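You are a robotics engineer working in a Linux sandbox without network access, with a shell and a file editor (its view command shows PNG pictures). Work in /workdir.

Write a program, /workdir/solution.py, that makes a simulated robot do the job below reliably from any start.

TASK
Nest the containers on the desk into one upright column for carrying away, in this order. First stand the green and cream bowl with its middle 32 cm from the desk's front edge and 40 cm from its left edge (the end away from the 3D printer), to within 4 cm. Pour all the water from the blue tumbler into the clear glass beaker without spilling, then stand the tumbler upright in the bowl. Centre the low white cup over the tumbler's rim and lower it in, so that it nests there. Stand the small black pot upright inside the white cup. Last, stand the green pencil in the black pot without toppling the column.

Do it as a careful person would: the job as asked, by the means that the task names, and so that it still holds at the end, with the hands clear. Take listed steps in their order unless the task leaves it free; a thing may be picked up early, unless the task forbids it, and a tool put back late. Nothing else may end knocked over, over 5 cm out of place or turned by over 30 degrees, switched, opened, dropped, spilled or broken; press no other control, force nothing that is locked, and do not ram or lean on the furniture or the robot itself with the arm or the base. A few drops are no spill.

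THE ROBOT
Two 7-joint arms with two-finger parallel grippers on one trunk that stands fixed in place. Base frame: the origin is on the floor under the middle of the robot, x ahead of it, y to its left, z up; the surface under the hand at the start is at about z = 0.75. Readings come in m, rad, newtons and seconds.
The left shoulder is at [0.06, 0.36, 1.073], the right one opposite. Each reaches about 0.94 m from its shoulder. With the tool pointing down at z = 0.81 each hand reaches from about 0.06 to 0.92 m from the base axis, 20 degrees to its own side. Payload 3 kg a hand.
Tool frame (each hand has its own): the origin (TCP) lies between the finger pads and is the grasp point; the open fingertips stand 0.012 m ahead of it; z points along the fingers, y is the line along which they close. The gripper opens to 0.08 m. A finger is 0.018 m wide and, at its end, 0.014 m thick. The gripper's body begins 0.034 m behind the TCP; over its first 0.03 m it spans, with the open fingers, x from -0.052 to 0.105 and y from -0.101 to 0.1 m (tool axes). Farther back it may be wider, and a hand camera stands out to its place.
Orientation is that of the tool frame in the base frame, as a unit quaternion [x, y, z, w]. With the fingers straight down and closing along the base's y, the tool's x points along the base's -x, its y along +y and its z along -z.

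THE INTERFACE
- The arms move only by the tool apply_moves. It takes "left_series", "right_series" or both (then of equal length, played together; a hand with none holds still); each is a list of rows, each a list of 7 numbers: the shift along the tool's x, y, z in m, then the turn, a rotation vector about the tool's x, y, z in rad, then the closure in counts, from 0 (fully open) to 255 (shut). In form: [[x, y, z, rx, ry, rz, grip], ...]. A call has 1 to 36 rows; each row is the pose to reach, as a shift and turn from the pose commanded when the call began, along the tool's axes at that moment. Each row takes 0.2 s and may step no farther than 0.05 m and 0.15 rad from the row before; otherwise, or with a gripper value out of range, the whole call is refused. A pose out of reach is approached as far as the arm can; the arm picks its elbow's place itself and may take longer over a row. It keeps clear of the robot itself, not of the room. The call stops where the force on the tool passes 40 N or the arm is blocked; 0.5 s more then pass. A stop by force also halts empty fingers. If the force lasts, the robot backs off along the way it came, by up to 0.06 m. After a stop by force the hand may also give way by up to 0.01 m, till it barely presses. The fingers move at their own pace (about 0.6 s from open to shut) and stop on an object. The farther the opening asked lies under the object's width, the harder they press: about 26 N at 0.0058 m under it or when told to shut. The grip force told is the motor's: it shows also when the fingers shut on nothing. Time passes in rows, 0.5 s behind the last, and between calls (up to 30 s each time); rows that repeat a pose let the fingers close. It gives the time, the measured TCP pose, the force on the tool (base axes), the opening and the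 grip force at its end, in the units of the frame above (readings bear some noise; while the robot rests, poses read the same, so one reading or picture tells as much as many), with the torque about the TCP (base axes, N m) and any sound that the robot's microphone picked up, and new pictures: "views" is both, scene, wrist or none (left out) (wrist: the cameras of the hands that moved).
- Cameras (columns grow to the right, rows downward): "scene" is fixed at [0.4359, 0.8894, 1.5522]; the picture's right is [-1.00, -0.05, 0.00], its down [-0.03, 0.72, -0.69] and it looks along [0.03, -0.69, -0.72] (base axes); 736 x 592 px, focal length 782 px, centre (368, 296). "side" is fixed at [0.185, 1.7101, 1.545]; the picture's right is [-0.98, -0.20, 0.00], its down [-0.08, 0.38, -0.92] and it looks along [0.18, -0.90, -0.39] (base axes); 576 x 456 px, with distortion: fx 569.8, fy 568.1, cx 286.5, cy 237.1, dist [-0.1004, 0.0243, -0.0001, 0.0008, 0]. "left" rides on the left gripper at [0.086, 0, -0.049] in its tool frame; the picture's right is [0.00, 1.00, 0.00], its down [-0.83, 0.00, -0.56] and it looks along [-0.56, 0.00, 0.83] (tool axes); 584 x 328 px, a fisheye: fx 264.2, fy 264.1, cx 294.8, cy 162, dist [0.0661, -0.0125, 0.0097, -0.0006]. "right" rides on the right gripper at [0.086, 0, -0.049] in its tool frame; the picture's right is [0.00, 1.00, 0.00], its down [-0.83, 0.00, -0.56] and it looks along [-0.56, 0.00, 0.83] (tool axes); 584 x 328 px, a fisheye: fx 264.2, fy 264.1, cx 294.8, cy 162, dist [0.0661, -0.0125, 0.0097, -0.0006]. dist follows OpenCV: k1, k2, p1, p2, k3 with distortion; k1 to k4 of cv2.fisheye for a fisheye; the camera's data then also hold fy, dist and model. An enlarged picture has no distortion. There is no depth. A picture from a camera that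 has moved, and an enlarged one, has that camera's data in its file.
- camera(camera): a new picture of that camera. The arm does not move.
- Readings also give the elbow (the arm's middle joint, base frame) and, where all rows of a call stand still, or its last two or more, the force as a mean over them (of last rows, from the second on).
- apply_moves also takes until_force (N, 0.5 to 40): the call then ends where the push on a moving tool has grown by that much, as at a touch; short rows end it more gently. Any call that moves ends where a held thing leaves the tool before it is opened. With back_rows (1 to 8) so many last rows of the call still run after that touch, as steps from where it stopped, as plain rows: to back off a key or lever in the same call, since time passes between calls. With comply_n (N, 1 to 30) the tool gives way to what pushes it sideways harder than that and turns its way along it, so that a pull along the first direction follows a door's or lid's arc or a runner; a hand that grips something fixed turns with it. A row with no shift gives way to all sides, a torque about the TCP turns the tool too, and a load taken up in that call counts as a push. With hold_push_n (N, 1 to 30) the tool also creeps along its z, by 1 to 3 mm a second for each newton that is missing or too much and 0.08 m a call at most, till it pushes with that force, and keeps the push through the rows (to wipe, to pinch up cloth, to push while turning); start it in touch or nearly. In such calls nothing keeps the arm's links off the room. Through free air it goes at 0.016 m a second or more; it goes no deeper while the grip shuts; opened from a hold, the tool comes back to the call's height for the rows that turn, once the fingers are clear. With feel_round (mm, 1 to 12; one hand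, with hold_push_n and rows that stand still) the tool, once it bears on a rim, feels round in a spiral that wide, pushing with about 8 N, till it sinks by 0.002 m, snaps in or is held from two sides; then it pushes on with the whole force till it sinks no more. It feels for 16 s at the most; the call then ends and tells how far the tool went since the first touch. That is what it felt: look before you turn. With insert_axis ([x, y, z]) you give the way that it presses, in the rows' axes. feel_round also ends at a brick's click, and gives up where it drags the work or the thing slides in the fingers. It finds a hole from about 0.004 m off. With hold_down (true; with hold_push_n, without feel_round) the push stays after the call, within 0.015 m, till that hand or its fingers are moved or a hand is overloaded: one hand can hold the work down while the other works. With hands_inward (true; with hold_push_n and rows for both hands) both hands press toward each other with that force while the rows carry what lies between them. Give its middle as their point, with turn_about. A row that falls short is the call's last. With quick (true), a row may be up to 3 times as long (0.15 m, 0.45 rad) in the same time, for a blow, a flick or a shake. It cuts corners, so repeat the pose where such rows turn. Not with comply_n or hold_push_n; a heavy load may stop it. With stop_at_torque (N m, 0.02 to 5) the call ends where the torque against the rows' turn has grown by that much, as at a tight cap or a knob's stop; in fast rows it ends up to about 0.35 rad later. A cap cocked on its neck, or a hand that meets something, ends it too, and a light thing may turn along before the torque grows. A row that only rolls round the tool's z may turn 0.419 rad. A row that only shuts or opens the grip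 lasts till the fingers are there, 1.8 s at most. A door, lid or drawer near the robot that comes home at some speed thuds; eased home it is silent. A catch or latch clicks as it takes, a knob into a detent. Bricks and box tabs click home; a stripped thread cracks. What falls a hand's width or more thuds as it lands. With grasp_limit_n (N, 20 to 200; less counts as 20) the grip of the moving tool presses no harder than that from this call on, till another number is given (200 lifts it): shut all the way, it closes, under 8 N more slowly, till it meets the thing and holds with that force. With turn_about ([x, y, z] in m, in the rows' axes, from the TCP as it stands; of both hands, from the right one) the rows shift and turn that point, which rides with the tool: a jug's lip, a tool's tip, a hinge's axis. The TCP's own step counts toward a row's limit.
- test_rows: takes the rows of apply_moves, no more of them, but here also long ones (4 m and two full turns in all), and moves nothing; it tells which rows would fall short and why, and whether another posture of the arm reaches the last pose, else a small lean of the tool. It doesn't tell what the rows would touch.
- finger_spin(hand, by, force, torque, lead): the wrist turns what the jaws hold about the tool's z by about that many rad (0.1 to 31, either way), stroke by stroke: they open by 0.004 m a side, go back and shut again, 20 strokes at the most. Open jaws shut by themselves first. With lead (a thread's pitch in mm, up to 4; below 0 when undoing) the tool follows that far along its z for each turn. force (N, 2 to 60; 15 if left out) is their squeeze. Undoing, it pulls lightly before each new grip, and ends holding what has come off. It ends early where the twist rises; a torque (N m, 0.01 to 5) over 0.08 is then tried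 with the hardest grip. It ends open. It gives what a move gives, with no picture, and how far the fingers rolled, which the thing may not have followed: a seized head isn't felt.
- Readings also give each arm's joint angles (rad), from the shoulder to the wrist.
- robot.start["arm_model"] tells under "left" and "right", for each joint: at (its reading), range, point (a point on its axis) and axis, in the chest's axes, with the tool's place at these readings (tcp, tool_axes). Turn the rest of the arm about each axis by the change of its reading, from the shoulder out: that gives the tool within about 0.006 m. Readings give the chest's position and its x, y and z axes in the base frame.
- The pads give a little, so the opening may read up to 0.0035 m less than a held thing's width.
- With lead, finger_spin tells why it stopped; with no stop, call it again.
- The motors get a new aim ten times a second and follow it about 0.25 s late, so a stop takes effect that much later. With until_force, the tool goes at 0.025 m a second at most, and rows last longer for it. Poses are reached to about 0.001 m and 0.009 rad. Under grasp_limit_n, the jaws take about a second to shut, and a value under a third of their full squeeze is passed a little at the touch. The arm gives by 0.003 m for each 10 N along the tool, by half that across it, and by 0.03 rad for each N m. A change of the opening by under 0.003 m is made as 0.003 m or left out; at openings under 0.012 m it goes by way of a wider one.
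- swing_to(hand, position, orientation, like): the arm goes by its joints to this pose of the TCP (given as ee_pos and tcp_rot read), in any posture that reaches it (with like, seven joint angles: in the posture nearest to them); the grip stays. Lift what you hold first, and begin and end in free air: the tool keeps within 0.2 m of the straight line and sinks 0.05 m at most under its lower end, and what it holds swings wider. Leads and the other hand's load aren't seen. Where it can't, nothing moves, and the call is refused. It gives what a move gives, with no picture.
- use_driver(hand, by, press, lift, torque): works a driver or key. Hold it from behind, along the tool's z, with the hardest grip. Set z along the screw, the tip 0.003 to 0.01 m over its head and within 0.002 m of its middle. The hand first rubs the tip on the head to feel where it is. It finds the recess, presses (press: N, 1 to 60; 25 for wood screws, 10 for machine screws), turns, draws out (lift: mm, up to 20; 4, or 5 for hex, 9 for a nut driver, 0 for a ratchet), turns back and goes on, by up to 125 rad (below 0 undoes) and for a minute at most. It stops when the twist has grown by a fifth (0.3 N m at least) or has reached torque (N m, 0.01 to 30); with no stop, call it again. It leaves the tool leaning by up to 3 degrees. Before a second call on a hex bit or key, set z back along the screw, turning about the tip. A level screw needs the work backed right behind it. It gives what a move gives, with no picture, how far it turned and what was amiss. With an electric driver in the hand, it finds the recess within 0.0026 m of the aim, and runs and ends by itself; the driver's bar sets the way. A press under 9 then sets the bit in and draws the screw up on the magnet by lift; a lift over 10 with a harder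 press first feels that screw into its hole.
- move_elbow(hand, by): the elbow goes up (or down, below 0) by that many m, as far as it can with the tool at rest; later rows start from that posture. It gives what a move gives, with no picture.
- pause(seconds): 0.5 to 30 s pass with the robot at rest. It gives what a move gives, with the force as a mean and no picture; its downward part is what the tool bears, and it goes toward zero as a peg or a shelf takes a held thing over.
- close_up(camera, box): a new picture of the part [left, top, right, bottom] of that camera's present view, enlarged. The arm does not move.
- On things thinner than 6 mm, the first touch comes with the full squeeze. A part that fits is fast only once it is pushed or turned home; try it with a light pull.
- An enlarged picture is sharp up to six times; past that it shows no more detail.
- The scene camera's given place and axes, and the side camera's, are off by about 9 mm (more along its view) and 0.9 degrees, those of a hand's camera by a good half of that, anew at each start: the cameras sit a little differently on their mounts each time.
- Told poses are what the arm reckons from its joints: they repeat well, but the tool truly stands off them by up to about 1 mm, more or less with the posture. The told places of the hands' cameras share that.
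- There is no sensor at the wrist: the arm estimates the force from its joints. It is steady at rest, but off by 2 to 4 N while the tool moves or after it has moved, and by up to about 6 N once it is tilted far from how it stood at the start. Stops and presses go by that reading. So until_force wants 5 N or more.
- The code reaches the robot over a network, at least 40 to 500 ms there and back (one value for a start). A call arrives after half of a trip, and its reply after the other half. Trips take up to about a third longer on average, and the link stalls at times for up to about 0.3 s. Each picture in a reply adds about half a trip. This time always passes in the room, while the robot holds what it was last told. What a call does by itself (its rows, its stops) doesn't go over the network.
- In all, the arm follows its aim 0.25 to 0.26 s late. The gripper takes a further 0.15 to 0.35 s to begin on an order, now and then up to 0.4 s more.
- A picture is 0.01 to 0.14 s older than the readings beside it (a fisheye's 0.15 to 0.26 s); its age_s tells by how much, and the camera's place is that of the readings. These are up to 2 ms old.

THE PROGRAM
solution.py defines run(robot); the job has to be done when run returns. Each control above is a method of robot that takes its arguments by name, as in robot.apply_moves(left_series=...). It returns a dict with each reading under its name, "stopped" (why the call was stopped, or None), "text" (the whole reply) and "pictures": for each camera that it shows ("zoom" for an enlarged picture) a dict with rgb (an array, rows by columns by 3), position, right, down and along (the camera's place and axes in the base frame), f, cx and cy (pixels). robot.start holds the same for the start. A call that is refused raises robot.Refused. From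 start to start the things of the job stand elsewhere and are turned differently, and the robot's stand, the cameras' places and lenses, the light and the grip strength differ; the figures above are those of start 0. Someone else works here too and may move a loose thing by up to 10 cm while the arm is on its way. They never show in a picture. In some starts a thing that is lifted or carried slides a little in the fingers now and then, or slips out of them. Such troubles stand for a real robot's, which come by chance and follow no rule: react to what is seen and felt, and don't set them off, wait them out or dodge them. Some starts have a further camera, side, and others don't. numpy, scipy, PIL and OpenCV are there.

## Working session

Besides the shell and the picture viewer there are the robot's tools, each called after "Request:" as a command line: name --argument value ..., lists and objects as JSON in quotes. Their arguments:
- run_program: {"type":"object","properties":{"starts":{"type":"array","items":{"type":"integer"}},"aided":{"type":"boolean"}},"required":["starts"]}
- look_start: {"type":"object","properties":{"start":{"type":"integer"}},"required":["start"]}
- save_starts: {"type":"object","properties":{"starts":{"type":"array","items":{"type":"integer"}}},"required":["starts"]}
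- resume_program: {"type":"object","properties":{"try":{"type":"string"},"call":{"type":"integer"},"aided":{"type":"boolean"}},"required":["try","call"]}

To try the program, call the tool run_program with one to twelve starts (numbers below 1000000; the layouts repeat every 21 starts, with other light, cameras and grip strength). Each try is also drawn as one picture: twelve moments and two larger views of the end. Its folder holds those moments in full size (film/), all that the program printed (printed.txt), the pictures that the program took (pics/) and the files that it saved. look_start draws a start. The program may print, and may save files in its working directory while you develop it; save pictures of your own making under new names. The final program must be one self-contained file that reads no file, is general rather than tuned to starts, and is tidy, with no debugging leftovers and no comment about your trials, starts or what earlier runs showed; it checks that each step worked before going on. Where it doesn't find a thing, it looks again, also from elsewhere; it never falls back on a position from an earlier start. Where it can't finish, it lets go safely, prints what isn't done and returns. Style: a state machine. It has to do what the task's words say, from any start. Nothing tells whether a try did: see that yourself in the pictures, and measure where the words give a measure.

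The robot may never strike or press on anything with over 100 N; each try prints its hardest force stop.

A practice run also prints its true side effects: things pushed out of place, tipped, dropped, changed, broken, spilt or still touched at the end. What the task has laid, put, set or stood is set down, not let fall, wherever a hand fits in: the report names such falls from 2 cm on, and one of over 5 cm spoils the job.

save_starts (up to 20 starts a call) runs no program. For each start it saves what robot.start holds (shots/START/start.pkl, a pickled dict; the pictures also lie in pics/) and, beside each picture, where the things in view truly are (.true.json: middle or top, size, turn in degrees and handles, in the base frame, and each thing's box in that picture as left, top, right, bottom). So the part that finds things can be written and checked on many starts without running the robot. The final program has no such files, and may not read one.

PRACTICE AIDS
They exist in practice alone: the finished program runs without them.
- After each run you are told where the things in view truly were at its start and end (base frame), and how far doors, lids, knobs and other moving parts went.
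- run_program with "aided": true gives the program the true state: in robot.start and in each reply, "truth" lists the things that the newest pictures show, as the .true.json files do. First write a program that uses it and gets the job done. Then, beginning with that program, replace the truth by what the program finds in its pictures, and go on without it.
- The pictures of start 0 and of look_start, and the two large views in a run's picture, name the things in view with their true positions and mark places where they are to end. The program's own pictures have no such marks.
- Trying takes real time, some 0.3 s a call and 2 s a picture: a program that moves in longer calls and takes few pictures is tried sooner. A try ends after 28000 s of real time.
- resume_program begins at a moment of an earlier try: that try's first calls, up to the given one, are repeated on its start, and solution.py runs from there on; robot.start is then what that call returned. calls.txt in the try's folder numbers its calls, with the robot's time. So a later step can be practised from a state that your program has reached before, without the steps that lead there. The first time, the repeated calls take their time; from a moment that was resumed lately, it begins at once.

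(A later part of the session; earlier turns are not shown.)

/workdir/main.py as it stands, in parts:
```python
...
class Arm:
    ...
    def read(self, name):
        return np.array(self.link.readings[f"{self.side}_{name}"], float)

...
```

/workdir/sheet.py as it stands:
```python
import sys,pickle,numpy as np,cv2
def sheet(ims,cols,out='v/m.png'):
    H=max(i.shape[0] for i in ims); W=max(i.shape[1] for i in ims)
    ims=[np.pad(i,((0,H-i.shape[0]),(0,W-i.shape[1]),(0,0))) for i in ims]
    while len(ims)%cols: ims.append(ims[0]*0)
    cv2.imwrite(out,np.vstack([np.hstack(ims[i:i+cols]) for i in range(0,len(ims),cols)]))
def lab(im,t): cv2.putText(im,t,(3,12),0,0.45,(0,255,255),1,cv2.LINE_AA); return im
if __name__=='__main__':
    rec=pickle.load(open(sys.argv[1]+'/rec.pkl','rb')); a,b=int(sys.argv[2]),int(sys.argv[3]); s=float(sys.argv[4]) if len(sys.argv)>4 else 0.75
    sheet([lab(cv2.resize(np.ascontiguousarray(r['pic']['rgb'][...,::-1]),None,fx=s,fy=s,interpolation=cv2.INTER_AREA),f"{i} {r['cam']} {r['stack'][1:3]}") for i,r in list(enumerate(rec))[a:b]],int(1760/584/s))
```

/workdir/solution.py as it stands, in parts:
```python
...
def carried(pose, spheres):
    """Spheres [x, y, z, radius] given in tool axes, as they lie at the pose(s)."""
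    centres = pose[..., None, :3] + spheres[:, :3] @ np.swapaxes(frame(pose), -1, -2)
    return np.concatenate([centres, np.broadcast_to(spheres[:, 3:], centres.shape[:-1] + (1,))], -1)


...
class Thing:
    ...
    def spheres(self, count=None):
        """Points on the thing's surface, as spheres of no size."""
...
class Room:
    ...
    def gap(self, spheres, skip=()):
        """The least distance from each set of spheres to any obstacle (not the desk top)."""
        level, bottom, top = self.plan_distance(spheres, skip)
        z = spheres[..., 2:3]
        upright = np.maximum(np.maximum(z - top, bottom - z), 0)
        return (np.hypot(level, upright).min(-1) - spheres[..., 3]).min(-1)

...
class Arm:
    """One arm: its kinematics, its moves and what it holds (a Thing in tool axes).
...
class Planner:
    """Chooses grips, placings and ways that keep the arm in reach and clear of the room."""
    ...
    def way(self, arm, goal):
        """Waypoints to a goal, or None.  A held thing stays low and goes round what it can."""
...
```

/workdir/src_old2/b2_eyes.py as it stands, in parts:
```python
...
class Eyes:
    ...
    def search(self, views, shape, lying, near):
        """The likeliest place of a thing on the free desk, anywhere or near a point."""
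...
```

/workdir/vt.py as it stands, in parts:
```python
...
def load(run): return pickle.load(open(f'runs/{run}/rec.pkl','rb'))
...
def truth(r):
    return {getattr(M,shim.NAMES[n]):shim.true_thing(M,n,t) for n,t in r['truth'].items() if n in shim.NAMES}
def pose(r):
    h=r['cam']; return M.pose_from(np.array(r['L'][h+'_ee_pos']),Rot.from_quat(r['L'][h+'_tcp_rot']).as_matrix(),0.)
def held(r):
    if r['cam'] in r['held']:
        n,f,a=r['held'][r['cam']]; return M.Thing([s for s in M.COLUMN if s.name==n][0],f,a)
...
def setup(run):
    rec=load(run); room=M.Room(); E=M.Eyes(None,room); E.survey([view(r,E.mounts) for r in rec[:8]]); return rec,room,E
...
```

View /workdir/runs/024_start3014/film.png

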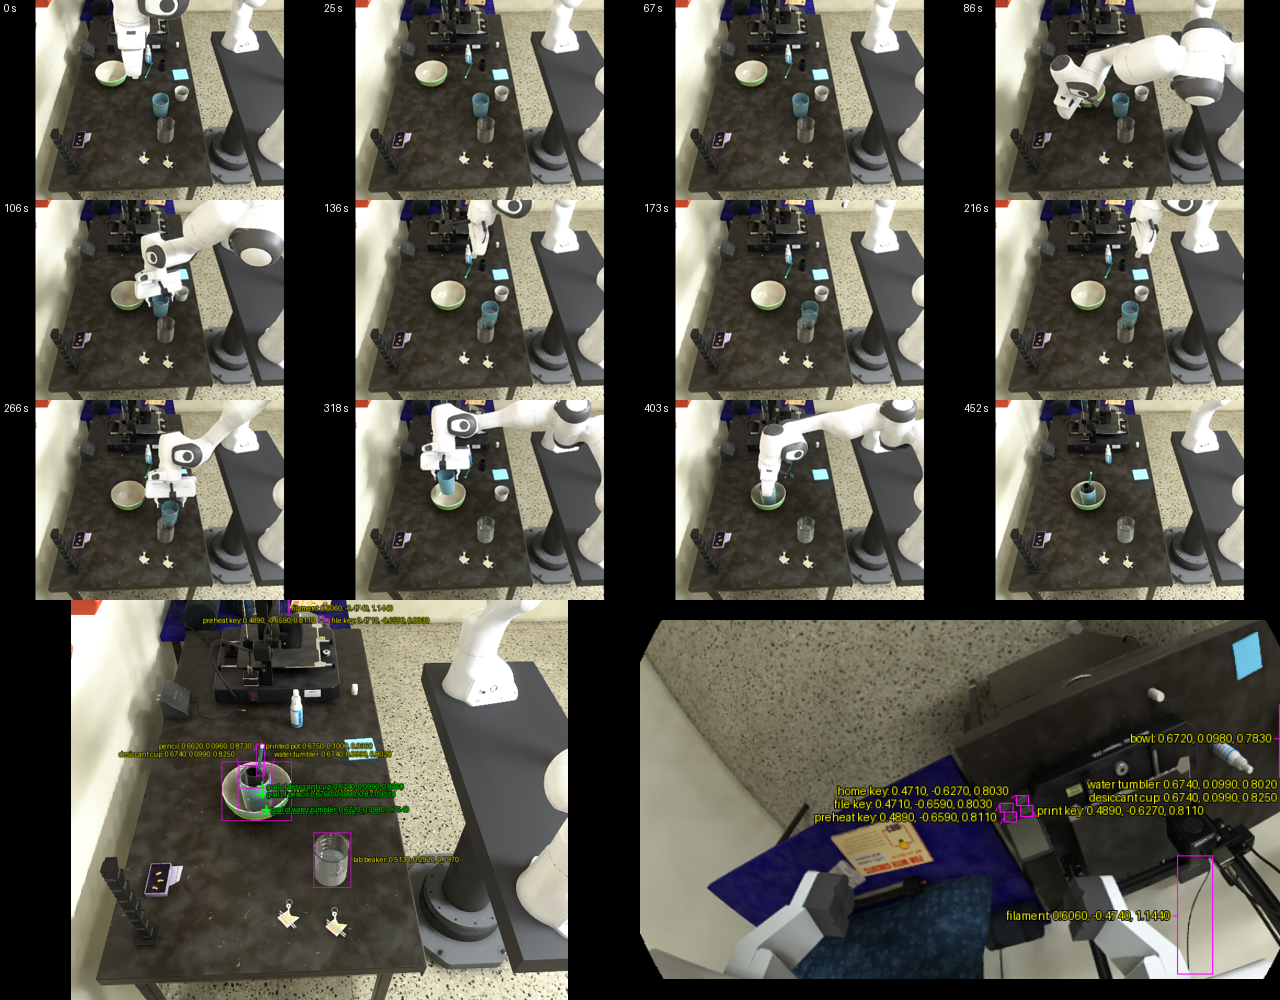

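```bash
cd /workdir && cp solution.py solution_024.py && cp -r src src_024 && ls runs/024_start3013 runs/024_start3013/pics | head -20 | tr '\n' ' '; echo; sed -n 95,103p runs/024_start3013/calls.txt | cut -c1-250; cat > t38.py <<'EOF'
# planned path of the cup in 220 and its clearance
from vt import *
import sys
rec,room,E=setup('022_start220')
r=rec[42]; print(r['stack'],r['held'])
T=truth(r)
room.things={s:t for s,t in T.items() if s is not M.CUP}
for s in (M.BOWL,M.TUMBLER): print(s.name,T[s].foot,T[s].top)
class L: readings=dict(pickle.load(open('shots/10/start.pkl','rb')))
L.readings.update(r['L']); arm=M.Arm(L,'right'); arm.held=held(r); arm.closure=255; arm.yaw=.5
P=M.Planner(room); goal=pose(rec[43]); way=P.way(arm,goal)
sp=M.carried(way,arm.held.spheres(48))
b=T[M.BOWL]
for w,s in list(zip(way,sp))[::3]:
    rr=np.linalg.norm(s[:,:2]-b.foot[:2],axis=1)
    print(w[:3].round(3),'gap',(room.gap(s,[M.CUP])*1000).round(1),'bowl rim',(np.hypot(np.maximum(rr-.0777,0),np.maximum(s[:,2]-.815,0)).min()*1000).round(1),'tum',(np.hypot(np.maximum(rr-.0362,0),np.maximum(s[:,2]-.849,0)).min()*1000).round(1))
EOF
python3 t38.py
```

```text
runs/024_start3013: calls.txt film film.png pics printed.txt solution.py  runs/024_start3013/pics: 000_left.json 000_left.png 000_right.json 000_right.png 000_scene.json 000_scene.png 000_side.json 000_side.png 004_left.json 004_left.png 006_left.json 
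95 222.1 s camera
96 225.8 s apply_moves
97 226.0 s camera
98 228.1 s apply_moves
99 228.4 s camera
100 229.9 s apply_moves
101 232.4 s apply_moves
102 232.6 s camera
103 235.0 s apply_moves
['look', 'check_grip', 'take', 'stack'] {'right': ('cup', array([0.0078, 0.    , 0.0449]), array([-0.175 , -0.0008, -0.9846]))}
bowl [0.625  0.058  0.7505] [0.625  0.058  0.8155]
tumbler [0.626  0.059  0.7545] [0.626  0.059  0.8495]
[ 0.545 -0.04   0.84 ] gap 19.3 bowl rim 19.3 tum 57.5
[ 0.549 -0.035  0.874] gap 19.5 bowl rim 19.8 tum 53.6
[ 0.555 -0.028  0.88 ] gap 20.0 bowl rim 20.5 tum 44.8
[ 0.561 -0.02   0.881] gap 20.0 bowl rim 20.5 tum 35.1
[ 0.567 -0.013  0.892] gap 28.5 bowl rim 31.5 tum 27.1
[ 0.573 -0.005  0.907] gap 22.1 bowl rim 46.1 tum 21.2
[0.579 0.002 0.914] gap 21.0 bowl rim 53.3 tum 20.9
[0.585 0.01  0.915] gap 20.0 bowl rim 54.4 tum 20.5
[0.591 0.017 0.915] gap 20.0 bowl rim 54.4 tum 20.5
[0.597 0.025 0.915] gap 20.0 bowl rim 54.4 tum 20.5
[0.603 0.032 0.915] gap 20.0 bowl rim 54.4 tum 20.5
[0.609 0.04  0.915] gap 20.0 bowl rim 54.4 tum 20.5
[0.615 0.047 0.915] gap 20.0 bowl rim 54.5 tum 20.5
[0.622 0.055 0.915] gap 20.0 bowl rim 54.5 tum 20.5
[0.626 0.06  0.915] gap 20.1 bowl rim 54.6 tum 20.6
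```

```bash
cd /workdir && ls runs/024_start3013/pics/*.png | xargs -n1 basename | tail -18 | tr '\n' ' '; echo; ls runs/024_start3003/pics/*.png | xargs -n1 basename | sed -n 33,42p | tr '\n' ' '; python3 - <<'EOF'
import cv2,numpy as np,glob
from vt import *
def g(f,gam=.7): return (255*(cv2.imread(f)/255)**gam).astype(np.uint8)
rec=load('022_start220')
a=[(255*(rec[i]['pic']['rgb'][...,::-1]/255)**.7).astype(np.uint8) for i in (42,43)]
b=[g(f'runs/024_start3013/pics/{n}_right.png') for n in (105,107)]
cv2.imwrite('v/m.png',np.vstack([np.hstack(a),np.hstack(b)]))
EOF
```

```text
103_right.png 106_right.png 109_right.png 112_right.png 118_right.png 121_right.png 123_right.png 126_right.png 129_right.png 132_right.png 138_right.png 143_left.png 145_left.png 149_left.png 152_left.png 155_left.png 160_left.png 163_left.png 
101_left.png 105_left.png 107_left.png 114_left.png 119_right.png 121_right.png 130_left.png 132_left.png 134_left.png 136_left.png [ WARN:0@0.211] global loadsave.cpp:275 findDecoder imread_('runs/024_start3013/pics/105_right.png'): can't open/read file: check file path/integrity
Traceback (most recent call last):
  File "<stdin>", line 6, in <module>
  File "<stdin>", line 3, in g
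TypeError: unsupported operand type(s) for /: 'NoneType' and 'int'
```

View /workdir/v/m.png

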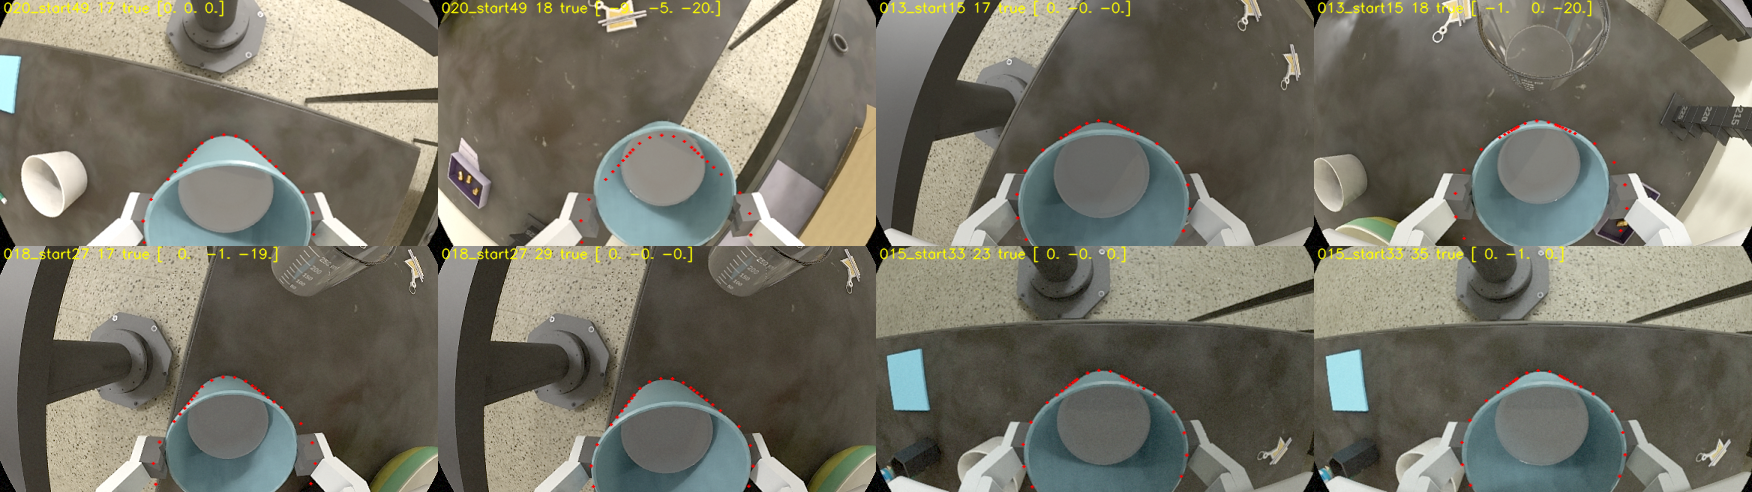

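```bash
cd /workdir && grep -n camera runs/024_start3013/calls.txt | awk '{print $1}' | cut -d: -f2 | tr '\n' ' '; echo; ls runs/024_start3013/pics/*.png | xargs -n1 basename | cut -c1-5 | tr '\n' ' '; python3 - <<'EOF'
import cv2,numpy as np,glob
from vt import *
def g(f,gam=.7): return (255*(cv2.imread(f)/255)**gam).astype(np.uint8)
rec=load('022_start220')
a=[(255*(rec[i]['pic']['rgb'][...,::-1]/255)**.7).astype(np.uint8) for i in (41,42,43)]
b=[g(f'runs/024_start3013/pics/{n:03d}_right.png') for n in (103,106,109)]
cv2.imwrite('v/m.png',cv2.resize(np.vstack([np.hstack(a),np.hstack(b)]),None,fx=.8,fy=.8,interpolation=cv2.INTER_AREA))
EOF
```

```text
3 5 7 9 13 15 17 19 23 25 28 31 33 39 41 43 46 49 51 53 55 57 59 65 67 69 75 79 81 84 87 89 95 97 99 102 105 107 113 117 119 122 125 127 132 134 
000_l 000_r 000_s 000_s 004_l 006_l 009_l 011_l 017_r 019_r 022_r 024_r 031_l 033_l 037_l 040_l 043_l 050_l 053_l 055_l 059_l 062_l 065_l 067_l 070_l 072_l 075_l 083_l 086_l 088_l 095_l 100_r 103_r 106_r 109_r 112_r 118_r 121_r 123_r 126_r 129_r 132_r 138_r 143_l 145_l 149_l 152_l 155_l 160_l 163_l 
```

View /workdir/v/m.png

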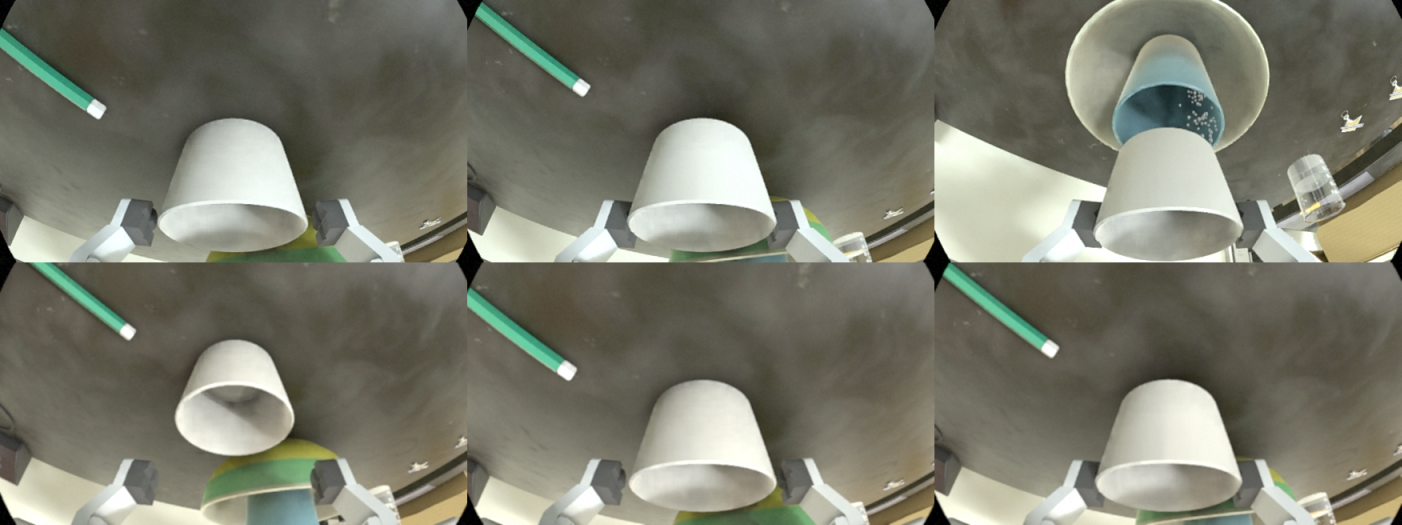

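```bash
cd /workdir && cat > t39.py <<'EOF'
import re,glob,numpy as np
for state in ('NEST_CUP','STAND_POT','STAND_PENCIL'):
    R=[]
    for f in sorted(glob.glob('runs/0[12][0-9]_*/log.txt')):
        if int(f[5:8])<12 or f[5:8] in('018','020'): continue
        L=open(f).read().split('\n'); cur=None
        for l in L:
            if l[:1].isupper(): cur=l.strip()
            m=re.search(r' put<stack . n=3 .*ypr=(\[.*?\]).*heldErr=(\[.*?\]) tilt=(\S+)',l)
            if m and cur==state: R.append((round(float(np.linalg.norm(eval(m[2]))),1),f[5:-8],m[2],m[3],m[1])); cur=None
    R.sort(reverse=True); print(state,len(R),np.percentile([r[0] for r in R],[50,90]))
    for r in R[:6]: print('  ',*r)
EOF
python3 t39.py; python3 - <<'EOF'
import cv2,numpy as np,glob
def g(f,gam=.6): return (255*(cv2.imread(f)/255)**gam).astype(np.uint8)
fs=sorted(glob.glob('/workdir/runs/024_start3003/pics/*.png'))
i=[k for k,f in enumerate(fs) if '130_left' in f][0]
print([f[-13:] for f in fs[i-5:i+1]])
im=[g(f) for f in fs[i-3:i+1]]
cv2.imwrite('/workdir/v/m.png',np.vstack([np.hstack(im[:2]),np.hstack(im[2:])]))
EOF
```

```text
NEST_CUP 60 [1.2 2.2]
   5.1 022_start220 [-4.0, -1.0, -3.0] 4 [30.0, 10.0, -0.0]
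   3.0 019_start26 [-3.0, 0.0, -0.0] 0 [15.0, 0.0, 0.0]
   2.4 019_start17 [-2.0, -1.0, 1.0] 0 [15.0, 10.0, 0.0]
   2.2 023_start1028 [-2.0, -0.0, -1.0] 0 [-90.0, -0.0, 0.0]
   2.2 023_start1018 [2.0, -0.0, -1.0] 3 [30.0, 10.0, -0.0]
   2.2 023_start1012 [-2.0, -1.0, 0.0] 0 [-15.0, 0.0, -0.0]
STAND_POT 59 [1.4  3.04]
   10.0 022_start15 [-1.0, -0.0, 10.0] 1 [0.0, -0.0, -0.0]
   9.9 022_start49 [-4.0, -1.0, 9.0] 4 [-45.0, 10.0, -0.0]
   4.1 021_start203 [-4.0, 1.0, -0.0] 0 [-45.0, 10.0, -0.0]
   3.6 015_start32 [-3.0, 0.0, 2.0] 5 [0.0, 10.0, 0.0]
   3.6 014_start19 [-2.0, 0.0, 3.0] 1 [-0.0, 10.0, -0.0]
   3.2 023_start1017 [-3.0, -0.0, 1.0] 0 [15.0, 20.0, -0.0]
STAND_PENCIL 59 [2. 3.]
   4.0 021_start200 [-4.0, -0.0, -0.0] 90 [-119.0, -75.0, 1.0]
   3.3 014_start19 [-3.0, -1.0, 1.0] 91 [135.0, -75.0, 0.0]
   3.2 023_start1010 [-3.0, -1.0, 0.0] 90 [-119.0, -75.0, -2.0]
   3.2 022_start49 [3.0, 0.0, 1.0] 90 [91.0, 55.0, 0.0]
   3.0 023_start1011 [-2.0, -1.0, 2.0] 90 [-104.0, -75.0, -3.0]
   3.0 015_start29 [-3.0, -0.0, 0.0] 90 [-121.0, -75.0, -0.0]
['/105_left.png', '/107_left.png', '/114_left.png', '119_right.png', '121_right.png', '/130_left.png']
```

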